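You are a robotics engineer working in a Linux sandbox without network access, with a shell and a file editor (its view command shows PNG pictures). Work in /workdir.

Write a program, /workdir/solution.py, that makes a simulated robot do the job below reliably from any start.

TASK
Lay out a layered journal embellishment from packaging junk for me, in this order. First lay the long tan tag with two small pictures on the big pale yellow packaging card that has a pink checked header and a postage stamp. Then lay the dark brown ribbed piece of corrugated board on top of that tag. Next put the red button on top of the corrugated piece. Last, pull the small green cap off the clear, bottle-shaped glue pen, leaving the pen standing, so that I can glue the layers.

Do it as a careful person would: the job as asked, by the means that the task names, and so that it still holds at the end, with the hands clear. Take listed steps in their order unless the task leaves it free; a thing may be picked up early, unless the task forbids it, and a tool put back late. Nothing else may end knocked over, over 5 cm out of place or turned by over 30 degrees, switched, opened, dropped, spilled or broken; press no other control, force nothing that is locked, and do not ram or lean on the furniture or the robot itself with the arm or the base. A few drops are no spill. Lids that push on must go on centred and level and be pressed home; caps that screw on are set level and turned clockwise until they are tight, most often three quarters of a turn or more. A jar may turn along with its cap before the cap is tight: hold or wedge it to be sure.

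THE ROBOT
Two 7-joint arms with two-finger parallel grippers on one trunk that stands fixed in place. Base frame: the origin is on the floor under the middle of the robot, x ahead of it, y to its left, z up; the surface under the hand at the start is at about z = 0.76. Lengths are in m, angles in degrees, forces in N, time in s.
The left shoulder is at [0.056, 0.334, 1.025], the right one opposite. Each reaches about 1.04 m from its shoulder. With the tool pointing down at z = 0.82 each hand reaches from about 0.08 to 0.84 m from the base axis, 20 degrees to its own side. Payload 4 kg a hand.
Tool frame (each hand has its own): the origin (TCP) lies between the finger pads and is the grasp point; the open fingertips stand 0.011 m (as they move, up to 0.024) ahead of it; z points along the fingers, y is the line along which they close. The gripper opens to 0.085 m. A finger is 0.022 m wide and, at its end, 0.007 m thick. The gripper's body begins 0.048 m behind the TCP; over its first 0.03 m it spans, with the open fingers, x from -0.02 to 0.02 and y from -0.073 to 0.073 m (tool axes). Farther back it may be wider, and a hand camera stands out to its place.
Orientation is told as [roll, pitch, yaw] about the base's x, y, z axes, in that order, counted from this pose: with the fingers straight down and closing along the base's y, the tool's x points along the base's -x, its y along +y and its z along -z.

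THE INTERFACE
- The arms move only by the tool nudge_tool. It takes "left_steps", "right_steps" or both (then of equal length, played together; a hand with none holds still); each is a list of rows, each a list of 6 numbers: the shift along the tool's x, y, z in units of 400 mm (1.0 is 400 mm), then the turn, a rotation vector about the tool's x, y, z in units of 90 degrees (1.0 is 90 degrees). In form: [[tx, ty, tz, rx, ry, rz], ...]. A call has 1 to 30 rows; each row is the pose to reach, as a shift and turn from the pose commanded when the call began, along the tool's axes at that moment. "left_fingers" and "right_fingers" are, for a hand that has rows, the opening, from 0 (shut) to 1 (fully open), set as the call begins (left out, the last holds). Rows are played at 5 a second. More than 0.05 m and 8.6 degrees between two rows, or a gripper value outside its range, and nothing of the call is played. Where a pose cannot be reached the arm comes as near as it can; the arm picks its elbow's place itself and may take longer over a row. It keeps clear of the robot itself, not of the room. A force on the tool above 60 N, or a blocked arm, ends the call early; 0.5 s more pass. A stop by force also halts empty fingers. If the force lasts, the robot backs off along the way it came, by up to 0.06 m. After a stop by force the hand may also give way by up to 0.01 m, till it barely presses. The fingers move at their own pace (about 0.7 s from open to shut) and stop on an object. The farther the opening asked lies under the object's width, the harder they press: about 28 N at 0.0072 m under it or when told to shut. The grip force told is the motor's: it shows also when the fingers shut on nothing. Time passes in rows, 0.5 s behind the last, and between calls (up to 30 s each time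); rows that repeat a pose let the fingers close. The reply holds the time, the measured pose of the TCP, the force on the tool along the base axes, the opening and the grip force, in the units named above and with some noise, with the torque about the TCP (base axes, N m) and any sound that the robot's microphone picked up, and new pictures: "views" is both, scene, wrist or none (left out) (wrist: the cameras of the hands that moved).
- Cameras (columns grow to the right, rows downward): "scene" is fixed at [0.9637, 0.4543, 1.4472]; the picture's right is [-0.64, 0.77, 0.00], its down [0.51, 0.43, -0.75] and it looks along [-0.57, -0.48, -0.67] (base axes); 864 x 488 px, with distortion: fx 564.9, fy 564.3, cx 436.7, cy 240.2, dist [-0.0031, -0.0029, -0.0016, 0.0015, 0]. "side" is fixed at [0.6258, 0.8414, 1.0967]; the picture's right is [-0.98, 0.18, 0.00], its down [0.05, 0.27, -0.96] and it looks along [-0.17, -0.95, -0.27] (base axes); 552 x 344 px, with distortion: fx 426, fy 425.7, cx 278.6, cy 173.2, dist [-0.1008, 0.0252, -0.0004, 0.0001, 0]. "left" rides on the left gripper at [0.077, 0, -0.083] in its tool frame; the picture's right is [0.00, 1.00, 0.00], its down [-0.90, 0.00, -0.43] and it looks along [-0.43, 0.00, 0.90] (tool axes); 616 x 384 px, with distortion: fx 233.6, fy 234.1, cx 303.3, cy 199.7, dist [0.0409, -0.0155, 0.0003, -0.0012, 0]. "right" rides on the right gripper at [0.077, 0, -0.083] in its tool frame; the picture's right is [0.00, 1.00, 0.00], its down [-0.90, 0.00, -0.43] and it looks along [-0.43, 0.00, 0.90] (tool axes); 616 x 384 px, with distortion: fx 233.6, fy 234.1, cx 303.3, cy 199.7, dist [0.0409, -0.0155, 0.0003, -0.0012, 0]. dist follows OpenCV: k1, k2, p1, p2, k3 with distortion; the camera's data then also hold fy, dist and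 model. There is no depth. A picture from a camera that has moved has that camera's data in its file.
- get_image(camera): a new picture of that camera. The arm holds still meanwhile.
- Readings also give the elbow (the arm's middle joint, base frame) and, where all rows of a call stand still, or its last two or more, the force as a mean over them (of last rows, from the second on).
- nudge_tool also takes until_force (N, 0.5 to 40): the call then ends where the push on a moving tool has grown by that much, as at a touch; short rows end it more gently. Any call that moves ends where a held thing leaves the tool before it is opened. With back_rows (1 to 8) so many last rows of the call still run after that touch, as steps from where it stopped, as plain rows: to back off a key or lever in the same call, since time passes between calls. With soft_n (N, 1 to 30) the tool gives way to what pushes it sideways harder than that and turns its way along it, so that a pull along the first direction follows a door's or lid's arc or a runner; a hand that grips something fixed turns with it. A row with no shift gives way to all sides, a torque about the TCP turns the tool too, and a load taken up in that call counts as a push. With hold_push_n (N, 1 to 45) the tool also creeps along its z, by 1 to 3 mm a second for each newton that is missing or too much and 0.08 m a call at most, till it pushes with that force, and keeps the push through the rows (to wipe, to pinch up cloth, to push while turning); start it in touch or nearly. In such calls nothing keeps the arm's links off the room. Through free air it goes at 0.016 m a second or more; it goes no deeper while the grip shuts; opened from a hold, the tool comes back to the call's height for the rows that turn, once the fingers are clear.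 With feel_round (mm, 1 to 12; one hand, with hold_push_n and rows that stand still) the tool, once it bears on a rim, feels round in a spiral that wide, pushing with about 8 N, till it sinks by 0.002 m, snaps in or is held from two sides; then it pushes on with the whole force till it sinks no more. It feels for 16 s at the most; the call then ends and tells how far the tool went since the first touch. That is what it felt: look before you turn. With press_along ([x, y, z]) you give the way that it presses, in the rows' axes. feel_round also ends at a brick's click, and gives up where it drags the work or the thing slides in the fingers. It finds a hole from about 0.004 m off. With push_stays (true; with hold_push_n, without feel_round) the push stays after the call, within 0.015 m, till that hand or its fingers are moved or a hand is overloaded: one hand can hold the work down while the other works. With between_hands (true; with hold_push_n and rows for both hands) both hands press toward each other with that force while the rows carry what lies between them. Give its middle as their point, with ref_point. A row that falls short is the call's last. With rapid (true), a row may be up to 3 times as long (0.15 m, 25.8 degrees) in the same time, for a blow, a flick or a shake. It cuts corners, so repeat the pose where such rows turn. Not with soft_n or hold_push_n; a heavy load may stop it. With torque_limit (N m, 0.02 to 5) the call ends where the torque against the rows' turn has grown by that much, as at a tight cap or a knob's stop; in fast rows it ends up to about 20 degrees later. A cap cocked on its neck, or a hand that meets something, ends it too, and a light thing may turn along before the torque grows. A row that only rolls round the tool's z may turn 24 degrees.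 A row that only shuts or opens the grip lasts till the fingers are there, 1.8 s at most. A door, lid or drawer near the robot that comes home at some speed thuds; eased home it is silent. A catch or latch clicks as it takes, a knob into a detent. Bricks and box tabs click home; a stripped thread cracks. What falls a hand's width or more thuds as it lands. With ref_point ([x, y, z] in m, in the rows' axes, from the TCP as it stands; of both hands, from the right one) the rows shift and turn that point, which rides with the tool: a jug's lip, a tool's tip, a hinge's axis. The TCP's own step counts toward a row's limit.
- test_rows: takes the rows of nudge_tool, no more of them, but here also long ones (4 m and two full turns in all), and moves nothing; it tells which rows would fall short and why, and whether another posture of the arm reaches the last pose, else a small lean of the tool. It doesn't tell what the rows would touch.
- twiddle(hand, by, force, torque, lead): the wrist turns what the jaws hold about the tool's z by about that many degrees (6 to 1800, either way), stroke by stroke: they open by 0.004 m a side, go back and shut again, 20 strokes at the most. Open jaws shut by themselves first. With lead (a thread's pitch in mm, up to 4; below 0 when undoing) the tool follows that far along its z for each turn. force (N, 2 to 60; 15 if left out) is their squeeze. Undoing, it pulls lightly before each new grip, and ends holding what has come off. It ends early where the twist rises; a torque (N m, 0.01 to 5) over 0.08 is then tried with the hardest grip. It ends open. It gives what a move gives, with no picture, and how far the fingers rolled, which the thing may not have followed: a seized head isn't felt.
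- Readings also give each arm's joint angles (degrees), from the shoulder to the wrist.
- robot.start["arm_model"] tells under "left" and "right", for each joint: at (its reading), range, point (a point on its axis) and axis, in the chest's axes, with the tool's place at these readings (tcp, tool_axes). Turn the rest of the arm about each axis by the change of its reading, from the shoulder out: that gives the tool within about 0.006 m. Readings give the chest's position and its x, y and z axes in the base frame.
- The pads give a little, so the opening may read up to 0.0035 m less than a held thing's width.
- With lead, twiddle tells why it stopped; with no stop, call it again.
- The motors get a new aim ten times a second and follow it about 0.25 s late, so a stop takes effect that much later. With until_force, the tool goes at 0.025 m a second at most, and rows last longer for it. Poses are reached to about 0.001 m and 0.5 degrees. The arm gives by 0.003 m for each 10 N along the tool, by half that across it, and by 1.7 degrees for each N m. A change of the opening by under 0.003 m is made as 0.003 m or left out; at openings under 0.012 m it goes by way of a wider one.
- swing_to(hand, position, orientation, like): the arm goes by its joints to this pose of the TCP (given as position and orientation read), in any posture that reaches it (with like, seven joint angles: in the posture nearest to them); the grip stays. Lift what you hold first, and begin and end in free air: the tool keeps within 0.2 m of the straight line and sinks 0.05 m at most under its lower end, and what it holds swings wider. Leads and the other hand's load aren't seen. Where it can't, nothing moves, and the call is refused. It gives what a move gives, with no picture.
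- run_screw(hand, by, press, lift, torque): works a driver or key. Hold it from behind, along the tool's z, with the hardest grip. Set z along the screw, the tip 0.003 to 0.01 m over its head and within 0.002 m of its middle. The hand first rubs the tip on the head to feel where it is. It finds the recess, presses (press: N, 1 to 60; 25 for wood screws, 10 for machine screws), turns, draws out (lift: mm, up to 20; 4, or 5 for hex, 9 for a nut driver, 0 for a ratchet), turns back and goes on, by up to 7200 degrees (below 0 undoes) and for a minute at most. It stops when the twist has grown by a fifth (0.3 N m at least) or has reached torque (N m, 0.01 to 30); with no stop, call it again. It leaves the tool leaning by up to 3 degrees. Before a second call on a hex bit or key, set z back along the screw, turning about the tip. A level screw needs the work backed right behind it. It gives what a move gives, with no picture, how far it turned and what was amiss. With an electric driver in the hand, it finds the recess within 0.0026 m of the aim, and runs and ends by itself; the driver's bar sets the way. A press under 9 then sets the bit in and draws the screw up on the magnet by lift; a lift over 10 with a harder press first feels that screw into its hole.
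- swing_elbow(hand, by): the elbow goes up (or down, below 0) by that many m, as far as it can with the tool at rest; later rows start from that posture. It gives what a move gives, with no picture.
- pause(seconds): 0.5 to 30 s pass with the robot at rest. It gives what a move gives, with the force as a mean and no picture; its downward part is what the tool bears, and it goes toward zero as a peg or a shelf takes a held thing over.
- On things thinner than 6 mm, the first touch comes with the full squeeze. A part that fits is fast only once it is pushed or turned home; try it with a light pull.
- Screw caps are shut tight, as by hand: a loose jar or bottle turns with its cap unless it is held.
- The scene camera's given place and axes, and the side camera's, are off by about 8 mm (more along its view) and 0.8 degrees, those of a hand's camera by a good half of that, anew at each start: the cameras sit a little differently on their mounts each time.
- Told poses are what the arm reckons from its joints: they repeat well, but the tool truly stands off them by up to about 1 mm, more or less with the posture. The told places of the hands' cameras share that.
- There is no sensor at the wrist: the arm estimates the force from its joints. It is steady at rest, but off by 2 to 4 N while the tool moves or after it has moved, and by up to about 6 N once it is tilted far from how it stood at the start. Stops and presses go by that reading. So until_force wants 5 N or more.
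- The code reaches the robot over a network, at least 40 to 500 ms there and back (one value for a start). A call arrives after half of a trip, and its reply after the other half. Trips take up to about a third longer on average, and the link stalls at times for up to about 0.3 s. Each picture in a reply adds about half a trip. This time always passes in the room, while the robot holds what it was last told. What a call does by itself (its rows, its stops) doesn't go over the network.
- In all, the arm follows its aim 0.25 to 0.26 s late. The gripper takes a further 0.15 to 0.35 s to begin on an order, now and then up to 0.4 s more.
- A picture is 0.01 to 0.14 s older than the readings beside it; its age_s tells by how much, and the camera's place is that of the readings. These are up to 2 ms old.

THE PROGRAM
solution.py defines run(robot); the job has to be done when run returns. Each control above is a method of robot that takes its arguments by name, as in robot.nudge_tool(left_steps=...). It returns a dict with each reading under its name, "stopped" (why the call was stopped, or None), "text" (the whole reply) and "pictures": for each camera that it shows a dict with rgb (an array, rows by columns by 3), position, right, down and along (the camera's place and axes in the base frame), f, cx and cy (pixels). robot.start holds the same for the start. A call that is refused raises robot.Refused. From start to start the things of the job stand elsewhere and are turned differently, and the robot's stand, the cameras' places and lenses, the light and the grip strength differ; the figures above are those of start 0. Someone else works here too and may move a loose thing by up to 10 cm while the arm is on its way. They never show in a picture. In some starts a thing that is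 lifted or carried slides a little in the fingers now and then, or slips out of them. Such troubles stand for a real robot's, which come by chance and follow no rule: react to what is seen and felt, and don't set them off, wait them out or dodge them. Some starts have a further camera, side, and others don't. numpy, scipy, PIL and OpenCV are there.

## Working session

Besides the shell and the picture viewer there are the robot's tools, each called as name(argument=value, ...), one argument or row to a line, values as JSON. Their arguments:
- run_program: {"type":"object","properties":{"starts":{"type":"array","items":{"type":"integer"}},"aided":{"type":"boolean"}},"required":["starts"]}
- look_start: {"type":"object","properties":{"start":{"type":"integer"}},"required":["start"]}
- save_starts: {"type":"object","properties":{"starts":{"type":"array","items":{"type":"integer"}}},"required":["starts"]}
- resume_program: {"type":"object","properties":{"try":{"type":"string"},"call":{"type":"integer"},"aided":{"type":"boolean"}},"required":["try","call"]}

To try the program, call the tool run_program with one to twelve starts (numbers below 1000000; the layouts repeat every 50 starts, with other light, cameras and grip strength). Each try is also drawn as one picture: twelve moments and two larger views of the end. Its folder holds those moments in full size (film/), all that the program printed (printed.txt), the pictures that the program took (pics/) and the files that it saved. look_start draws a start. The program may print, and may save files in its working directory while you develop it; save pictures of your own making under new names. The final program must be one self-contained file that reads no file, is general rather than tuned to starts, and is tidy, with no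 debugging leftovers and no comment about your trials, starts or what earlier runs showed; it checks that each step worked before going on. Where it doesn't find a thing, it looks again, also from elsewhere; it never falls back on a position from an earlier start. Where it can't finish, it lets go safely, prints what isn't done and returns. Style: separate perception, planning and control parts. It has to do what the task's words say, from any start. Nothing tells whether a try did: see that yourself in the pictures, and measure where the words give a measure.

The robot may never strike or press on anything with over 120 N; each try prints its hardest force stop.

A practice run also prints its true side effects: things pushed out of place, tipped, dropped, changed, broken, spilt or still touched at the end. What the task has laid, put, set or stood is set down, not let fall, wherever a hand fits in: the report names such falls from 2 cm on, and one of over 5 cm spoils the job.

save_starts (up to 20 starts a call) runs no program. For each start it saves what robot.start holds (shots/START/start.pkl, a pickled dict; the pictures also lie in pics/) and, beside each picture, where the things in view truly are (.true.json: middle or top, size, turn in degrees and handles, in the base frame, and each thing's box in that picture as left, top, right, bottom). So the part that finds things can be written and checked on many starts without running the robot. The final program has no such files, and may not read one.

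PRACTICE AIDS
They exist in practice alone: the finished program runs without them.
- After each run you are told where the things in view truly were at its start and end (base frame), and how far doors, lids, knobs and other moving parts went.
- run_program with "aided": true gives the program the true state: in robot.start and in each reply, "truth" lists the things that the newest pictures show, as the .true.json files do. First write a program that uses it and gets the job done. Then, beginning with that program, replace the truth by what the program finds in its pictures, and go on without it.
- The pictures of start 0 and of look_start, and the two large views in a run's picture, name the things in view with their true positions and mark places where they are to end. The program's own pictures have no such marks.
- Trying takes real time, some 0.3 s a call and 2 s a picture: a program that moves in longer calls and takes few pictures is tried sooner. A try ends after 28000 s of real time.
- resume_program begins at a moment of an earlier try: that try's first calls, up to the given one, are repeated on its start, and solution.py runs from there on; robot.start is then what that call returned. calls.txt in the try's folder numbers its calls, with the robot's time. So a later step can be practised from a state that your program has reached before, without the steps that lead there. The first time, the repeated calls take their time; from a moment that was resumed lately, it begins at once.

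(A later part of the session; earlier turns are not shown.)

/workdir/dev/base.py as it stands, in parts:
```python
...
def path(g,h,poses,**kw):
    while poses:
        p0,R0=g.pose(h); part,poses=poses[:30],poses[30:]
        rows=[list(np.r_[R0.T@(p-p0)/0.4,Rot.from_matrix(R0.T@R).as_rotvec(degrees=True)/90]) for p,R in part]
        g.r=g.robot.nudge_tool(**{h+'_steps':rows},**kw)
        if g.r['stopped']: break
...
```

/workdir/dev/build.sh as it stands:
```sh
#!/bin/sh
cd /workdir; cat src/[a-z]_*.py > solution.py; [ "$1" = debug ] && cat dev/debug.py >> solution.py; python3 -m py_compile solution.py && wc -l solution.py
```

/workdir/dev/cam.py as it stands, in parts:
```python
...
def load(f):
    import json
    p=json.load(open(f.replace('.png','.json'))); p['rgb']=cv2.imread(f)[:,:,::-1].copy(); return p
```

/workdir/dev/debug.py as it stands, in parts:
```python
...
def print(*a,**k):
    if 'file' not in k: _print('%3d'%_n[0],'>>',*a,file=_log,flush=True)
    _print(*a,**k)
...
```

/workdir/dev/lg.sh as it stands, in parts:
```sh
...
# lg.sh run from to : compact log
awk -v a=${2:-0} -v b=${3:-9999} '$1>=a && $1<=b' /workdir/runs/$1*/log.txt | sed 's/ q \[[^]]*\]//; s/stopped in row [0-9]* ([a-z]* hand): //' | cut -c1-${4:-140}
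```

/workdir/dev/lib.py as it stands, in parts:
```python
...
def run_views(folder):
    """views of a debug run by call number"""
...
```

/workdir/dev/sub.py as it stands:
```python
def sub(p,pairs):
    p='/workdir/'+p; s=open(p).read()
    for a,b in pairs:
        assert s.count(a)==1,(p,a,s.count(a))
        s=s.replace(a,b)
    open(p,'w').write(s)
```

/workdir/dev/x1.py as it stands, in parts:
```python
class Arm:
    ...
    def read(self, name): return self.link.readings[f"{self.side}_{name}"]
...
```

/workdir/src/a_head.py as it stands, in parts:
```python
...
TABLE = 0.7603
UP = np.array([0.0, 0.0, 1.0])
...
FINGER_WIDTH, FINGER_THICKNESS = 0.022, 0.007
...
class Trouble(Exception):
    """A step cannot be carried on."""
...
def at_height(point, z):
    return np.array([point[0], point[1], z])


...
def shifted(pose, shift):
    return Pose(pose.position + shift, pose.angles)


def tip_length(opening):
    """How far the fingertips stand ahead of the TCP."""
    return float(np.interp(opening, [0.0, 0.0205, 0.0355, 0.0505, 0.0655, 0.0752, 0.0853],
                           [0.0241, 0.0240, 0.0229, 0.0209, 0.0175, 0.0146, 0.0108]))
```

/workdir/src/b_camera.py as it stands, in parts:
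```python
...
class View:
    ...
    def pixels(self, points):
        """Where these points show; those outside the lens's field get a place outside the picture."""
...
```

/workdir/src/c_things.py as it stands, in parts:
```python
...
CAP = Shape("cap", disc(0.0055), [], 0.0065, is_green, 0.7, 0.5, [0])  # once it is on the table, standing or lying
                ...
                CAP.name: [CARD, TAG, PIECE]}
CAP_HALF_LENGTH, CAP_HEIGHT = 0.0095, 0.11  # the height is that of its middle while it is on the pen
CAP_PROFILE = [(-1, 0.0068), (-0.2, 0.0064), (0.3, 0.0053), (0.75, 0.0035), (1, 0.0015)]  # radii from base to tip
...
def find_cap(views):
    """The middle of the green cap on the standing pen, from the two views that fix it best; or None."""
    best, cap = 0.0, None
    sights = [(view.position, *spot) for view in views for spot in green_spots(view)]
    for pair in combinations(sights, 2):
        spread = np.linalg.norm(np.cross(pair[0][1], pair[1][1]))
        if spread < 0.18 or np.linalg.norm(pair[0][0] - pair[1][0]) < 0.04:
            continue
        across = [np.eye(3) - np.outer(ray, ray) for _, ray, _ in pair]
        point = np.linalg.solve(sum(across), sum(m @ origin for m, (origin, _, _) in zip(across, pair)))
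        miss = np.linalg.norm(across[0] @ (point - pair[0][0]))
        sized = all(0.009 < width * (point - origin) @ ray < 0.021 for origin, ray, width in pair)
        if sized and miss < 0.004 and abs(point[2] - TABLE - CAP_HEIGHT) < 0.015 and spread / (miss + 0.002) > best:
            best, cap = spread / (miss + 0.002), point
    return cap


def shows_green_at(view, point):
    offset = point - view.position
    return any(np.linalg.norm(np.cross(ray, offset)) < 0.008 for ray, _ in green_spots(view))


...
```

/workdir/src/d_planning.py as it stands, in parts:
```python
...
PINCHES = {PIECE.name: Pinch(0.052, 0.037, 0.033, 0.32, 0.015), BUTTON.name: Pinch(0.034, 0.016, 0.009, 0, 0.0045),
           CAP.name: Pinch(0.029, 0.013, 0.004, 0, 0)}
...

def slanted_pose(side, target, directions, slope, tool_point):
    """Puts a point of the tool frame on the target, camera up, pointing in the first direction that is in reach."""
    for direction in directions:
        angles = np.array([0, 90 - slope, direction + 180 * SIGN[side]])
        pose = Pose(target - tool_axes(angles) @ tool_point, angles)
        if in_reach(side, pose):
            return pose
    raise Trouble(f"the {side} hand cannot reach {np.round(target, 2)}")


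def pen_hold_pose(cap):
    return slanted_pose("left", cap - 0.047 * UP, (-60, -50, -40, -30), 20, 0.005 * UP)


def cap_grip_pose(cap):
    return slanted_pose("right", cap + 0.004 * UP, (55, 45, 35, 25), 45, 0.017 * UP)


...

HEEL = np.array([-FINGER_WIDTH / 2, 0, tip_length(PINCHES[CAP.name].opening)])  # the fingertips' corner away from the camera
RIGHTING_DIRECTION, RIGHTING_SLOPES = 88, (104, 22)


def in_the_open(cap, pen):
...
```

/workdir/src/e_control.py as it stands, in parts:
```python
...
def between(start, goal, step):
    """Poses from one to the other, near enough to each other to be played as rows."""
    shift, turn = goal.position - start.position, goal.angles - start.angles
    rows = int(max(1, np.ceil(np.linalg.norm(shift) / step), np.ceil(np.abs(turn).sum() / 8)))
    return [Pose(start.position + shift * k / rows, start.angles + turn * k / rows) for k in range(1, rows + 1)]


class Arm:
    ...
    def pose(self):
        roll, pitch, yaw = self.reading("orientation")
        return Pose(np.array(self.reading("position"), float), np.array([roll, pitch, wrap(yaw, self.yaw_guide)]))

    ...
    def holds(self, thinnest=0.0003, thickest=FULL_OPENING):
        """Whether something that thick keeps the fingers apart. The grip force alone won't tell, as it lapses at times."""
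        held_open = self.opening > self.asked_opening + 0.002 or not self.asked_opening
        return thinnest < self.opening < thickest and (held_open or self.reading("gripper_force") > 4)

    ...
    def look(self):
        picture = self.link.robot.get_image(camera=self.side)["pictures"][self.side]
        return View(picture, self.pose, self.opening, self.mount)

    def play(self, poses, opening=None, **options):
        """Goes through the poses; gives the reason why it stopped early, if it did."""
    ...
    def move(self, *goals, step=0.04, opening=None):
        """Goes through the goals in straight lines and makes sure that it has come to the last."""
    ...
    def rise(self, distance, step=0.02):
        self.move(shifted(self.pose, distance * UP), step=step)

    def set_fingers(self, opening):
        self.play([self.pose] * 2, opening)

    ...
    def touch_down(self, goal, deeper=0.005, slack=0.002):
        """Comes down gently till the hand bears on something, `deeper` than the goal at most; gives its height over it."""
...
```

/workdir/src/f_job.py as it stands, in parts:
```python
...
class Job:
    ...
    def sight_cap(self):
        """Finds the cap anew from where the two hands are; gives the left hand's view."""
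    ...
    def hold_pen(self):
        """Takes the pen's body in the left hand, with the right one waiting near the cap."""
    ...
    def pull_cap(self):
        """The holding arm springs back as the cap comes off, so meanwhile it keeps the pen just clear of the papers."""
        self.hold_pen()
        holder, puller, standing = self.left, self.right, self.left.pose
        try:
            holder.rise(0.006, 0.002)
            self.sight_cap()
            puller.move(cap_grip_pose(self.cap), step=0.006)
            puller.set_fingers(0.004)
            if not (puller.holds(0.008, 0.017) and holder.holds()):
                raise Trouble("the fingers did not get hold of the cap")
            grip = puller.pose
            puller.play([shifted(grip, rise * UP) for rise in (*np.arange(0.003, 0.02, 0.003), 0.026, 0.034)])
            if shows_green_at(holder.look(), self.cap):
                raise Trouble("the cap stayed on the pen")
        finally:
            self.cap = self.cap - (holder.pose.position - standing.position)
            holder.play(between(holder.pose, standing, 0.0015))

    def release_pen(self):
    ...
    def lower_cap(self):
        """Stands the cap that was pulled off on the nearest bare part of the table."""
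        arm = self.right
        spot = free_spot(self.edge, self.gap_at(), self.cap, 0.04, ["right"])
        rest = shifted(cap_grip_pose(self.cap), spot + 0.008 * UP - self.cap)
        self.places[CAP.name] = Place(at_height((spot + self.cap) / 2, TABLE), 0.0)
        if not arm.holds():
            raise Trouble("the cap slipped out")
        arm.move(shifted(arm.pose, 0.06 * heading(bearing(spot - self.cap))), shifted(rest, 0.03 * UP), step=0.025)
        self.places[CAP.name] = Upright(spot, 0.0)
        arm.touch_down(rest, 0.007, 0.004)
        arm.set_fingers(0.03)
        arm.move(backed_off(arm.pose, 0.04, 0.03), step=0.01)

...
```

```bash
cd /workdir; for d in runs/037_start69 runs/037_start53; do echo == $d; n=$(grep -n "hold_pen" $d/log.txt | head -1 | cut -d: -f1); tail -n +$n $d/log.txt | sed 's/ q \[[^]]*\]//; s/stopped in row [0-9]* ([a-z]* hand): //' | cut -c1-150 | head -75 | tail -62; done
```

```text
== runs/037_start69
175 t368 set_fingers<pull_cap<attempt r [0.8265, 0.0215, 0.8919] [0, 45, -125] Fz 0.5 w 0.012 15.5 
176 t371 pull_cap<attempt<run r [0.8275, 0.0212, 0.9259] [0, 45, -125] Fz -1.4 w 0.0029 0.0 the held thing left the tool; the commanded pose is now th
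178 t372 pull_cap<attempt<run l [0.8332, 0.0362, 0.8244] [0, 70, 120] Fz -0.9 w 0.0331 17.4 
178       ~ glue pen [0.835, 0.031, 0.819] -112.0 1 [0.762, 0.876]
178       ~ cap of the glu [0.834, 0.031, 0.872] -110.0 1 [0.863, 0.882]
178 >> Trouble: the cap stayed on the pen.
179 t375 park<withdraw<attempt r [0.4993, 0.0211, 0.9699] [0, 45, -125] Fz 0.0 w 0.0029 0.1 
180 t379 swing<park<withdraw r [0.3999, -0.4399, 0.9998] [0, 0, -120] Fz -1.0 w 0.0029 0.1 
181 t380 set_fingers<release_pen<withdraw l [0.8332, 0.0362, 0.8245] [0, 70, 120] Fz -1.5 w 0.062 0.1 
182 t382 move<release_pen<withdraw l [0.814, 0.0691, 0.8387] [0, 70, 120] Fz -1.1 w 0.062 0.0 
183 t383 move<release_pen<withdraw l [0.8066, 0.0838, 0.8438] [0, 70, 120] Fz 0.0 w 0.062 0.2 
184    likeness 0.9046557545661926
185 t386 withdraw<attempt<run l [0.7826, 0.1247, 0.8766] [0, 70, 120] Fz -0.1 w 0.062 0.0 
186 t388 park<withdraw<attempt l [0.5, 0.1257, 0.9698] [0, 70, 120] Fz -3.0 w 0.062 0.1 
187 t394 swing<park<withdraw l [0.3999, 0.4399, 1.0] [0, 0, 120] Fz 0.0 w 0.062 0.2 
188 t398 move<travel<views_from l [0.6373, 0.0107, 1.006] [0, 2, 100] Fz -2.1 w 0.0848 0.1 
190 t400 move<travel<views_from l [0.7279, 0.0981, 1.0009] [-8, 5, 100] Fz -1.6 w 0.0848 0.0 
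191    find cap [0.8363, 0.029, 0.8692] err [1.3, -0.0, -1.8]
192 t405 move<travel<hold_pen l [0.7967, 0.0982, 0.9413] [-1, 70, 119] Fz -1.2 w 0.062 0.1 
193 t406 move<hold_pen<pull_cap l [0.8057, 0.0815, 0.8451] [1, 70, 121] Fz -0.4 w 0.062 0.0 
194 t411 move<travel<hold_pen r [0.7942, -0.0344, 0.9481] [0, 45, -125] Fz 1.3 w 0.0396 0.1 
196    find cap [0.835, 0.0305, 0.8694] err [0.0, 1.5, -1.6]
197 t414 move<hold_pen<pull_cap l [0.8331, 0.0343, 0.8236] [0, 70, 120] Fz -2.2 w 0.062 0.0 
198 t415 move<hold_pen<pull_cap r [0.8118, -0.0024, 0.9133] [0, 45, -125] Fz 0.6 w 0.0396 0.1 
200    find cap [0.8351, 0.0308, 0.8694] err [0.1, 1.8, -1.6]
201 t418 set_fingers<hold_pen<pull_cap l [0.833, 0.0344, 0.824] [0, 70, 120] Fz -2.1 w 0.0331 17.6 
202 t419 move<rise<pull_cap l [0.8329, 0.0345, 0.8295] [0, 70, 120] Fz -3.1 w 0.0331 18.5 
202       ~ glue pen [0.835, 0.029, 0.824] -110.0 2 [0.766, 0.881]
202       ~ cap of the glu [0.834, 0.028, 0.877] -108.0 2 [0.867, 0.886]
204    find cap [0.8338, 0.0297, 0.8759] err [-0.2, 1.7, -1.1]
205 t421 move<pull_cap<attempt r [0.8273, 0.0199, 0.8923] [0, 45, -125] Fz -0.2 w 0.0396 0.0 
206 t423 set_fingers<pull_cap<attempt r [0.8272, 0.0197, 0.8925] [0, 45, -124] Fz 0.4 w 0.012 18.4 
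207 t426 pull_cap<attempt<run r [0.827, 0.0194, 0.926] [0, 45, -124] Fz 0.9 w 0.0096 19.1 
207       ~ glue pen [0.835, 0.029, 0.827] -97.0 1 [0.77, 0.884]
207       ~ cap of the glu [0.835, 0.029, 0.903] -95.0 1 [0.893, 0.912]
209 t428 pull_cap<attempt<run l [0.8328, 0.0341, 0.8238] [0, 70, 120] Fz 0.8 w 0.0312 18.8 
209       ~ glue pen [0.834, 0.029, 0.821] -97.0 1 [0.764, 0.878]
209 >> Done: pulling the cap off the glue pen.
210 t430 move<lower_cap<put_cap_down r [0.6339, 0.0212, 0.815] [0, 45, -125] Fz 0.6 w 0.0096 18.9 
210       ~ cap of the glu [0.642, 0.031, 0.792] -96.0 2 [0.782, 0.801]
211 t432 touch_down<lower_cap<put_cap_down r [0.6349, 0.0204, 0.7925] [0, 45, -125] Fz 1.8 w 0.0096 19.0 
211       ~ cap of the glu [0.643, 0.031, 0.769] -96.0 1 [0.76, 0.779]
212 t433 touch_down<lower_cap<put_cap_down r [0.6345, 0.0201, 0.7925] [0, 45, -125] Fz 0.6 w 0.0096 18.6 the force on the tool changed by as much as w
213 t434 touch_down<lower_cap<put_cap_down r [0.6349, 0.0205, 0.7924] [0, 45, -125] Fz 1.3 w 0.0096 18.7 the force on the tool changed by as much as w
214 t436 set_fingers<lower_cap<put_cap_down r [0.6348, 0.0206, 0.7924] [0, 45, -125] Fz 0.2 w 0.03 0.1 
215 t438 move<lower_cap<put_cap_down r [0.6185, -0.0032, 0.8513] [0, 45, -125] Fz -0.8 w 0.03 0.1 
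216 t440 set_fingers<release_pen<put_cap_down l [0.8328, 0.0342, 0.824] [0, 70, 120] Fz 0.4 w 0.062 0.1 
216       ~ glue pen [0.835, 0.029, 0.818] -95.0 1 [0.761, 0.875]
217 t442 move<release_pen<put_cap_down l [0.8143, 0.0671, 0.8379] [0, 70, 120] Fz -0.5 w 0.062 0.0 
218 t442 move<release_pen<put_cap_down l [0.8048, 0.0811, 0.8442] [0, 70, 120] Fz -2.0 w 0.062 0.0 
219    likeness 0.9198484420776367
220 t445 park<free_arm<look_over r [0.4999, -0.0024, 0.969] [0, 45, -125] Fz -0.4 w 0.03 0.1 
221 t449 swing<park<free_arm r [0.3995, -0.4398, 1.0006] [0, 0, -120] Fz -0.6 w 0.03 0.0 
222 t453 move<travel<look_over l [0.6026, 0.0501, 0.9186] [0, 0, 153] Fz 1.0 w 0.0848 0.1 
223    find cap 0.03 [0.644, 0.031, 0.76] 0 err [0.9, 0.4] 0.0
224 t454 move<travel<look_over l [0.6062, 0.0513, 0.9172] [0, 0, 152] Fz 0.1 w 0.0848 0.1 
225    find cap 0.03 [0.644, 0.031, 0.76] 0 err [1.0, 0.4] 0.0
225 >> Done: setting the cap down.
226 t457 move<travel<look_over l [0.7273, 0.159, 0.9163] [0, 1, 166] Fz 1.0 w 0.0848 0.1 
227    find card 0.03 [0.774, 0.147, 0.76] 5 err [6.5, 1.2] 0.5
228    find tag 0.05 [0.77, 0.146, 0.762] 187 err [-5.7, 2.0] -0.5
229    find corrugated piece 0.05 [0.769, 0.146, 0.763] 187 err [-4.4, 0.6] -0.6
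== runs/037_start53
182 t360 pull_cap<attempt<run r [0.7748, 0.0204, 0.9178] [0, 45, -125] Fz -1.0 w 0.0107 23.3 
182       ~ cap of the glu [0.784, 0.033, 0.903] -108.0 1 [0.894, 0.913]
184 t362 pull_cap<attempt<run l [0.783, 0.0345, 0.8284] [0, 70, 120] Fz 9.4 w 0.0313 17.1 
184 >> Done: pulling the cap off the glue pen.
185 t364 move<lower_cap<put_cap_down r [0.6872, 0.0196, 0.8957] [0, 45, -125] Fz 0.1 w 0.0041 0.1 the held thing left the tool; the commanded pose is 
185 >> Trouble: the right hand fell short: the held thing left the tool; the commanded pose is now the measured one.
186 t367 withdraw<attempt<run r [0.6668, -0.0098, 0.9461] [0, 45, -125] Fz -0.2 w 0.0041 0.0 
187 t369 park<withdraw<attempt r [0.4997, -0.0091, 0.9697] [0, 45, -125] Fz -0.3 w 0.0041 0.1 
188 t373 swing<park<withdraw r [0.3994, -0.44, 1.0007] [0, 0, -120] Fz 0.9 w 0.0041 0.0 
189 t374 set_fingers<release_pen<withdraw l [0.7831, 0.0344, 0.8284] [0, 70, 120] Fz 0.9 w 0.0629 0.1 
190 t376 move<release_pen<withdraw l [0.7645, 0.0677, 0.8419] [0, 70, 120] Fz 1.5 w 0.0629 0.2 
191 t377 move<release_pen<withdraw l [0.7523, 0.0819, 0.8438] [0, 70, 120] Fz 1.7 w 0.0629 0.0 
192    likeness 0.890222430229187
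193 t380 withdraw<attempt<run l [0.7287, 0.123, 0.8759] [1, 70, 121] Fz 0.3 w 0.0629 0.1 
193       ~ cap of the glu [0.604, 0.041, 0.765] -166.0 95 [0.756, 0.775]
194 t382 park<withdraw<attempt l [0.5001, 0.1238, 0.9701] [1, 70, 121] Fz 1.4 w 0.0629 0.1 
195 t388 swing<park<withdraw l [0.3997, 0.4398, 1.0006] [0, 0, 120] Fz -0.3 w 0.0629 0.1 
196 t391 move<travel<look_over l [0.645, 0.047, 0.9162] [0, 0, 154] Fz -1.1 w 0.0853 0.0 
197    find cap 0.03 none
197    find cap 0.14 [0.604, 0.04, 0.76] 270 err [-0.4, -1.2] -90.0
198 t394 move<travel<look_over l [0.5646, 0.0609, 0.9174] [0, 0, 152] Fz -0.8 w 0.0853 0.0 
199    find cap 0.03 [0.603, 0.04, 0.76] 270 err [-1.1, -1.3] -90.0
200 t396 park<free_arm<turn_cap l [0.5011, 0.0614, 0.9701] [0, 0, 152] Fz -0.1 w 0.0853 0.1 
201 t401 swing<park<free_arm l [0.4002, 0.4406, 0.9995] [0, 0, 120] Fz -1.0 w 0.0853 0.2 
202 t406 move<travel<hover r [0.6037, 0.0379, 0.8116] [0, 0, -90] Fz 0.1 w 0.0853 0.0 
203    find cap 0.05 [0.604, 0.041, 0.76] 270 err [0.4, 0.2] -90.0
204 t408 set_fingers<hover<pick r [0.6036, 0.0379, 0.812] [0, 0, -90] Fz 0.4 w 0.0293 0.0 
205 t410 touch_down<pick<turn_cap r [0.6045, 0.0416, 0.7916] [0, 0, -90] Fz 0.5 w 0.0293 0.0 
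206 t412 touch_down<pick<turn_cap r [0.6045, 0.0416, 0.7838] [0, 0, -90] Fz 1.7 w 0.0296 0.6 the force on the tool changed by as much as was asked; th
207 t413 move<pick<turn_cap r [0.604, 0.041, 0.7841] [0, 0, -90] Fz 1.0 w 0.0293 0.0 
208 t414 set_fingers<pick<turn_cap r [0.6043, 0.0409, 0.7846] [0, 0, -90] Fz 2.3 w 0.0125 25.0 
209 t416 move<rise<pick r [0.6042, 0.0408, 0.8018] [0, 0, -90] Fz -0.1 w 0.0125 0.0 
209       ~ cap of the glu [0.605, 0.04, 0.783] -160.0 96 [0.773, 0.793]
210 t420 move<carry<put r [0.5299, 0.0054, 0.8021] [0, 0, 112] Fz 0.4 w 0.0125 24.8 
210       ~ cap of the glu [0.529, 0.005, 0.784] 42.0 96 [0.774, 0.793]
211 t422 move<carry<put r [0.5201, 0.0007, 0.8031] [0, 0, 88] Fz 0.3 w 0.0125 23.9 
211       ~ cap of the glu [0.519, 0.001, 0.785] 18.0 97 [0.775, 0.794]
212 t423 touch_down<put<turn_cap r [0.5193, -0.0005, 0.7913] [0, 0, 88] Fz 0.5 w 0.0125 24.9 
212       ~ cap of the glu [0.519, 0.0, 0.773] 17.0 96 [0.763, 0.782]
213 t425 touch_down<put<turn_cap r [0.5197, 0.0008, 0.7845] [0, 0, 88] Fz 0.4 w 0.0125 25.2 
213       ~ cap of the glu [0.519, 0.001, 0.766] 18.0 96 [0.756, 0.776]
214 t426 set_fingers<put<turn_cap r [0.5195, 0.0008, 0.7844] [0, 0, 88] Fz 0.4 w 0.0232 0.1 
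215 t427 move<rise<put r [0.5193, 0.0006, 0.8148] [0, 0, 88] Fz -0.7 w 0.0232 0.0 
216 t429 park<free_arm<look_over r [0.5005, -0.0002, 0.97] [0, 0, 88] Fz -0.2 w 0.0232 0.1 
217 t440 swing<park<free_arm r [0.4001, -0.44, 1.0002] [0, 0, -120] Fz 1.5 w 0.0232 0.2 
218 t443 move<travel<look_over l [0.4844, 0.0249, 0.9173] [0, 0, 144] Fz 0.6 w 0.0853 0.1 
219    find cap 0.03 [0.518, 0.0, 0.76] 90 err [-1.4, 0.3] -90.0
220 t445 move<travel<look_over l [0.4823, 0.0256, 0.9175] [0, 0, 144] Fz 0.3 w 0.0853 0.0 
221    find cap 0.03 [0.518, 0.0, 0.76] 90 err [-1.0, 0.4] -90.0
222 t446 park<free_arm<right_cap l [0.4824, 0.0262, 0.97] [0, 0, 144] Fz -1.1 w 0.0853 0.0 
223 t451 swing<park<free_arm l [0.4005, 0.4405, 0.9995] [0, 0, 120] Fz 0.1 w 0.0853 0.1 
224 t456 move<travel<hover r [0.5168, 0.0066, 0.8154] [0, -14, -90] Fz 1.7 w 0.0853 0.1 
225    find cap 0.05 [0.52, 0.002, 0.76] 90 err [0.5, 2.3] -90.0
226 t458 set_fingers<hover<pick r [0.5165, 0.006, 0.8151] [0, -14, -90] Fz 1.0 w 0.0293 0.1 
227 t459 touch_down<pick<right_cap r [0.5192, 0.0082, 0.793] [0, -14, -90] Fz 0.0 w 0.0293 0.0 
228 t461 touch_down<pick<right_cap r [0.5191, 0.0082, 0.7857] [0, -14, -90] Fz 1.7 w 0.0293 0.2 the force on the tool changed by as much as was asked;
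229 t462 move<pick<right_cap r [0.5191, 0.0084, 0.7857] [0, -14, -90] Fz 1.1 w 0.0293 0.0 
230 t464 set_fingers<pick<right_cap r [0.5203, 0.0085, 0.7864] [0, -14, -90] Fz 2.0 w 0.0128 25.8 
231 t465 move<rise<pick r [0.52, 0.0083, 0.8038] [0, -14, -90] Fz 0.0 w 0.0128 25.8 
231       ~ cap of the glu [0.521, 0.001, 0.784] 7.0 96 [0.774, 0.794]
232 t469 move<right_cap<put_cap_down r [0.5199, -0.0259, 0.797] [0, 68, -90] Fz -0.7 w 0.0128 26.5 
232       ~ cap of the glu [0.52, -0.007, 0.787] -61.0 15 [0.776, 0.799]
```

```bash
cd /workdir; for d in runs/02[0-9]_* runs/03[0-9]_*; do [ -f $d/log.txt ] || continue; python3 - $d <<'E'
import sys,re
L=open(sys.argv[1]+'/log.txt').read().split('\n')
out=[]
for i,l in enumerate(L):
    m=re.search(r'set_fingers<hold_pen.* l \[.*?, .*?, (.*?)\].* w (\S+) (\S+)',l)
    if m: out.append('| hold w%s F%s'%(m[2],m[3]))
    m=re.search(r'move<pull_cap<attempt r \[.*?, .*?, (.*?)\]',l)
    if m: out.append('z0 '+m[1])
    m=re.search(r'set_fingers<pull_cap.* r \[.*?, .*?, (.*?)\].*Fz (\S+) w (\S+) (\S+)',l)
    if m: out.append('cap z%s w%s F%s'%(m[1],m[3],m[4]))
    m=re.search(r'pull_cap<attempt<run r .* w (\S+) (\S+)',l)
    if m and 'set_f' not in l: out.append('-> w%s'%m[1])
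pen=[l for l in L if '~ glue pen' in l]
if out: print(sys.argv[1][5:],' '.join(out),'pen',pen[-1].split(']')[1].split()[0] if pen else '-')
E
done
```

```text
022_start0 | hold w0.0335 F16.3 z0 0.8845 cap z0.8858 w0.012 F19.9 -> w0.0115 pen -
022_start2 | hold w0.0336 F19.0 z0 0.8822 cap z0.8846 w0.0112 F17.5 -> w0.0112 pen -114.0
022_start5 | hold w0.0337 F25.9 z0 0.883 cap z0.8852 w0.0111 F33.7 -> w0.0111 pen -
023_start10 | hold w0.0337 F33.1 z0 0.8857 cap z0.886 w0.0118 F30.2 -> w0.0115 pen -
023_start3 | hold w0.0336 F25.3 z0 0.8844 cap z0.8854 w0.0116 F31.1 -> w0.0112 pen -
023_start6 | hold w0.0336 F23.6 z0 0.8823 cap z0.8855 w0.0113 F29.6 -> w0.0113 pen -
023_start7 | hold w0.0335 F20.3 z0 0.8832 cap z0.8856 w0.0115 F14.6 -> w0.0101 pen -
023_start8 | hold w0.0336 F19.4 z0 0.8867 cap z0.8866 w0.0115 F13.4 -> w0.0115 pen -116.0
023_start9 | hold w0.0337 F20.8 z0 0.8873 cap z0.8872 w0.0121 F21.8 -> w0.0117 pen -
024_start7 | hold w0.0335 F20.0 z0 0.8838 cap z0.8855 w0.0115 F14.7 -> w0.0097 pen -
028_start11 | hold w0.0337 F15.9 z0 0.8845 cap z0.885 w0.0121 F18.7 -> w0.01 pen -108.0
028_start12 | hold w0.0336 F21.9 z0 0.8849 cap z0.8866 w0.012 F25.0 -> w0.0115 pen -
028_start13 | hold w0.0337 F19.2 z0 0.8837 cap z0.8862 w0.0115 F18.7 -> w0.0111 pen -
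028_start14 | hold w0.0336 F32.1 z0 0.8827 cap z0.8846 w0.0113 F29.6 -> w0.0113 pen -
028_start16 | hold w0.0336 F20.3 z0 0.8865 cap z0.8866 w0.012 F15.2 -> w0.0115 pen -
028_start17 | hold w0.0336 F17.9 z0 0.8826 cap z0.8851 w0.0112 F18.6 -> w0.0109 pen -
028_start18 | hold w0.0334 F19.7 z0 0.8842 cap z0.8856 w0.0118 F23.9 -> w0.011 pen -116.0
028_start19 | hold w0.0337 F20.0 z0 0.8866 cap z0.8863 w0.0121 F15.6 -> w0.0103 pen -
028_start20 | hold w0.0335 F22.4 z0 0.8851 cap z0.8861 w0.012 F22.9 -> w0.0116 pen -
033_start15 | hold w0.0336 F19.6 z0 0.8845 cap z0.8862 w0.012 F19.6 -> w0.0097 pen -116.0
033_start21 | hold w0.0336 F17.8 z0 0.8834 cap z0.8857 w0.0115 F19.6 -> w0.0112 pen -
033_start22 | hold w0.0336 F20.8 z0 0.883 cap z0.8859 w0.0109 F20.5 -> w0.0105 pen -103.0
033_start23 | hold w0.0335 F27.1 z0 0.8842 cap z0.885 w0.0117 F24.4 -> w0.0117 pen -
033_start24 | hold w0.0337 F31.0 z0 0.8837 cap z0.8862 w0.0112 F25.1 -> w0.0112 pen -
033_start25 | hold w0.0336 F23.1 z0 0.8839 cap z0.8856 w0.0115 F29.0 -> w0.0112 pen -116.0
033_start26 | hold w0.0336 F18.0 z0 0.8839 cap z0.8861 w0.0115 F21.0 -> w0.0115 pen -
033_start27 | hold w0.0336 F31.0 z0 0.8822 cap z0.885 w0.0112 F22.2 -> w0.0109 pen -114.0
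033_start28 | hold w0.0335 F25.5 z0 0.8836 cap z0.8857 w0.0117 F27.1 -> w0.0117 pen -115.0
033_start29 | hold w0.0336 F26.8 z0 0.8846 cap z0.8854 w0.012 F23.0 -> w0.0117 pen -
037_start50 | hold w0.0335 F22.6 z0 0.8885 cap z0.8909 w0.0113 F22.6 -> w0.0113 pen -115.0
037_start51 | hold w0.0337 F39.2 z0 0.8901 cap z0.8908 w0.0121 F29.3 -> w0.0121 pen -116.0
037_start52 | hold w0.0336 F22.7 z0 0.8916 cap z0.8918 w0.0115 F29.0 -> w0.0115 pen -115.0
037_start53 | hold w0.0336 F36.2 z0 0.883 cap z0.8854 w0.0107 F23.2 -> w0.0107 pen -
037_start54 | hold w0.0335 F22.7 z0 0.8914 cap z0.8917 w0.0116 F27.6 -> w0.0116 pen -116.0
037_start55 | hold w0.0337 F28.0 z0 0.8917 cap z0.8922 w0.0115 F18.2 -> w0.0095 pen -115.0
037_start57 | hold w0.0336 F29.7 z0 0.892 cap z0.8925 w0.012 F24.2 -> w0.012 pen -115.0
037_start58 | hold w0.0335 F15.7 z0 0.8889 cap z0.8902 w0.0112 F17.3 -> w0.0112 pen -114.0
037_start65 | hold w0.0337 F21.2 z0 0.8887 cap z0.8904 w0.0116 F21.3 -> w0.0036 | hold w0.0337 F20.9 z0 0.8889 cap z0.8904 w0.0116 F15.0 -> w0.0116 pen -114.0
037_start69 | hold w0.0335 F18.9 z0 0.8914 cap z0.8919 w0.012 F15.5 -> w0.0029 | hold w0.0331 F17.6 z0 0.8923 cap z0.8925 w0.012 F18.4 -> w0.0096 pen -95.0
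037_start72 | hold w0.0336 F27.5 z0 0.8891 cap z0.8907 w0.012 F23.6 -> w0.012 pen -115.0
037_start77 | hold w0.0337 F23.1 z0 0.891 cap z0.891 w0.0118 F23.4 -> w0.0118 pen -116.0
```

```bash
cd /workdir; grep -h '"cap of the glue pen"' -A12 shots/0/pics/000_scene.true.json | head -0; python3 - <<'E'
import json,glob,collections
c=collections.Counter()
for f in glob.glob('/workdir/shots/*/pics/000_scene.true.json'):
    T={t['name']:t for t in json.load(open(f))['things']}
    if 'cap of the glue pen' in T and 'glue pen' in T:
        c[(T['cap of the glue pen']['centre'][2],tuple(T['cap of the glue pen']['foot_top_z']),T['glue pen']['yaw'],tuple(T['glue pen']['size']))]+=1
print(c)
E
ls runs/037_start69/pics | sed -n 1,200p | tail -22 | tr '\n' ' '; ls shots | tr '\n' ' '
```

```text
Counter({(0.871, (0.862, 0.881), -116.0, (0.036, 0.029, 0.114)): 25})
233_right.json 233_right.png 236_left.json 236_left.png 237_right.json 237_right.png 241_left.json 241_left.png 253_left.json 253_left.png 257_left.json 257_left.png 259_left.json 259_left.png 262_left.json 262_left.png 263_left.json 263_left.png 264_left.json 264_left.png 265_left.json 265_left.png 0 1 10 11 12 13 14 15 16 17 18 19 2 20 21 22 23 24 25 26 27 28 29 3 4 5 6 7 8 9 
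```

```bash
cd /workdir; python3 - <<'E'
exec(open('dev/lib.py').read())
V=run_views('runs/037_start69')
print([ (n,v.side) for n,v in V.items() if 165<n<212])
ims=[]
for n in (199,200,208):
    v=V[n]; c=np.array([0.835,0.029,0.868]); p=v.pixels(c).astype(int)
    im=v.rgb[max(0,p[1]-70):p[1]+70,p[0]-70:p[0]+70,::-1]
    ims.append(cv2.resize(im,(420,420),interpolation=cv2.INTER_CUBIC))
cv2.imwrite('/tmp/pen.png',np.hstack(ims))
E
```

```text
[(168, 'left'), (169, 'right'), (172, 'left'), (173, 'right'), (177, 'left'), (184, 'left'), (189, 'left'), (191, 'left'), (195, 'left'), (196, 'right'), (199, 'left'), (200, 'right'), (203, 'left'), (204, 'right'), (208, 'left')]
```

View /tmp/pen.png

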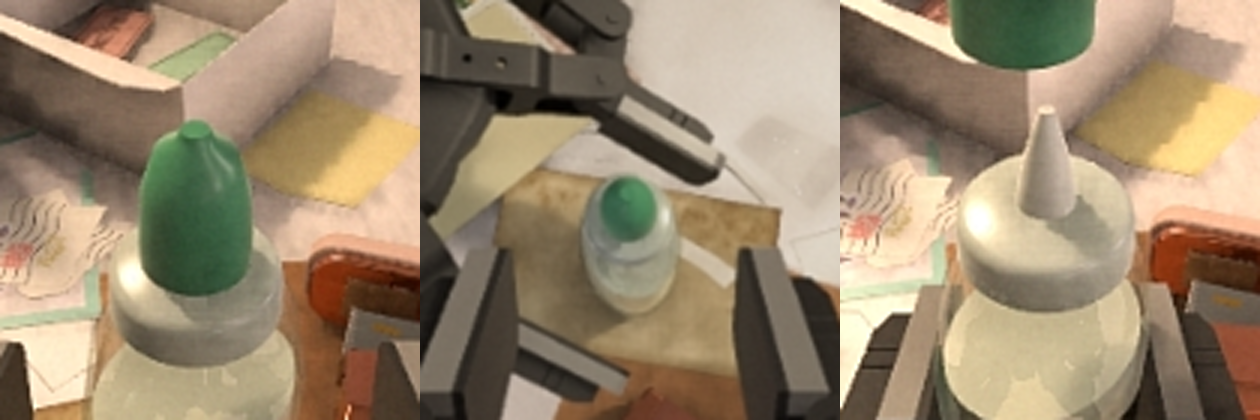

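```bash
cd /workdir; cp -r src /tmp/src_bak_037; python3 - <<'E'
import sys; sys.path.insert(0,'dev')
from sub import sub
sub('src/c_things.py',[
("CAP_HALF_LENGTH, CAP_HEIGHT = 0.0095, 0.11  #","CAP_HALF_LENGTH, CAP_HEIGHT = 0.0095, 0.111  #"),
("            best, cap = spread / (miss + 0.002), point\n","            best, cap = spread / (miss + 0.002), at_height(point, TABLE + CAP_HEIGHT)\n"),
])
sub('src/d_planning.py',[
('''def slanted_pose(side''','''HEEL = np.array([-FINGER_WIDTH / 2, 0, tip_length(PINCHES[CAP.name].opening)])  # the fingertips' corner away from the camera


def slanted_pose(side'''),
('''HEEL = np.array([-FINGER_WIDTH / 2, 0, tip_length(PINCHES[CAP.name].opening)])  # the fingertips' corner away from the camera
RIGHTING''','''RIGHTING'''),
("cap - 0.047 * UP","cap - 0.049 * UP"),
('''    return slanted_pose("right", cap + 0.004 * UP, (55, 45, 35, 25), 45, 0.017 * UP)''',
'''    """The fingers reach down to the cap's base, since higher up it tapers."""
    return slanted_pose("right", cap - CAP_HALF_LENGTH * UP, (55, 45, 35, 25), 45, HEEL)'''),
])
sub('src/f_job.py',[
('''        """The holding arm springs back as the cap comes off, so meanwhile it keeps the pen just clear of the papers."""
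        self.hold_pen()
        holder, puller, standing = self.left, self.right, self.left.pose
        try:
            holder.rise(0.006, 0.002)
            self.sight_cap()
            puller.move(cap_grip_pose(self.cap), step=0.006)
            puller.set_fingers(0.004)
            if not (puller.holds(0.008, 0.017) and holder.holds()):
                raise Trouble("the fingers did not get hold of the cap")
            grip = puller.pose
            puller.play([shifted(grip, rise * UP) for rise in (*np.arange(0.003, 0.02, 0.003), 0.026, 0.034)])
            if shows_green_at(holder.look(), self.cap):
                raise Trouble("the cap stayed on the pen")
        finally:
            self.cap = self.cap - (holder.pose.position - standing.position)
            holder.play(between(holder.pose, standing, 0.0015))
''','''        """The holding arm springs back as the cap comes off; it eases up first, so that the pen doesn't knock."""
        self.hold_pen()
        self.sight_cap()
        holder, puller, standing = self.left, self.right, self.left.pose
        puller.move(cap_grip_pose(self.cap), step=0.006)
        puller.set_fingers(0.004)
        if not (puller.holds(0.008, 0.017) and holder.holds()):
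            raise Trouble("the fingers did not get hold of the cap")
        grip = puller.pose
        holder.play([shifted(standing, 0.003 * UP)])
        puller.play([shifted(grip, rise * UP) for rise in (*np.arange(0.004, 0.022, 0.004), 0.027, 0.036)])
        holder.play(between(holder.pose, standing, 0.001), until_force=5)
        if shows_green_at(holder.look(), self.cap):
            raise Trouble("the cap stayed on the pen")
'''),
("spot + 0.008 * UP - self.cap)","spot + CAP_HALF_LENGTH * UP - self.cap)"),
("arm.touch_down(rest, 0.007, 0.004)","arm.touch_down(rest, slack=0.004)"),
])
E
cat > dev/pen.sh <<'E'
#!/bin/sh
# pen.sh NNN : the numbers of the cap pull
for d in /workdir/runs/$1_*; do python3 - $d <<'P'
import sys,re
L=open(sys.argv[1]+'/log.txt').read().split('\n')
out=[]
for i,l in enumerate(L):
    m=re.search(r'set_fingers<hold_pen.* l \[.*?, .*?, (.*?)\].* w (\S+) (\S+)',l)
    if m: out.append('| hold z%s w%s F%s'%(m[1],m[2],m[3]))
    m=re.search(r'move<pull_cap<attempt r \[.*?, .*?, (.*?)\]',l)
    if m: out.append('z0 '+m[1])
    m=re.search(r'set_fingers<pull_cap.* r \[.*?, .*?, (.*?)\].*Fz (\S+) w (\S+) (\S+)',l)
    if m: out.append('cap z%s w%s F%s'%(m[1],m[3],m[4]))
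    m=re.search(r' pull_cap<attempt<run ([rl]) \[.*?, .*?, (.*?)\].*Fz (\S+) w (\S+) (\S+)',l)
    if m: out.append('%s z%s Fz%s w%s'%(m[1],m[2][2:],m[3],m[4][3:]))
pen=[l for l in L if '~ glue pen' in l]
print(sys.argv[1].split('/')[-1],' '.join(out),'pen',pen[-1].split(']')[1].split()[0] if pen else '-')
P
done
E
chmod +x dev/pen.sh; dev/build.sh debug
```

```text
1585 solution.py
```

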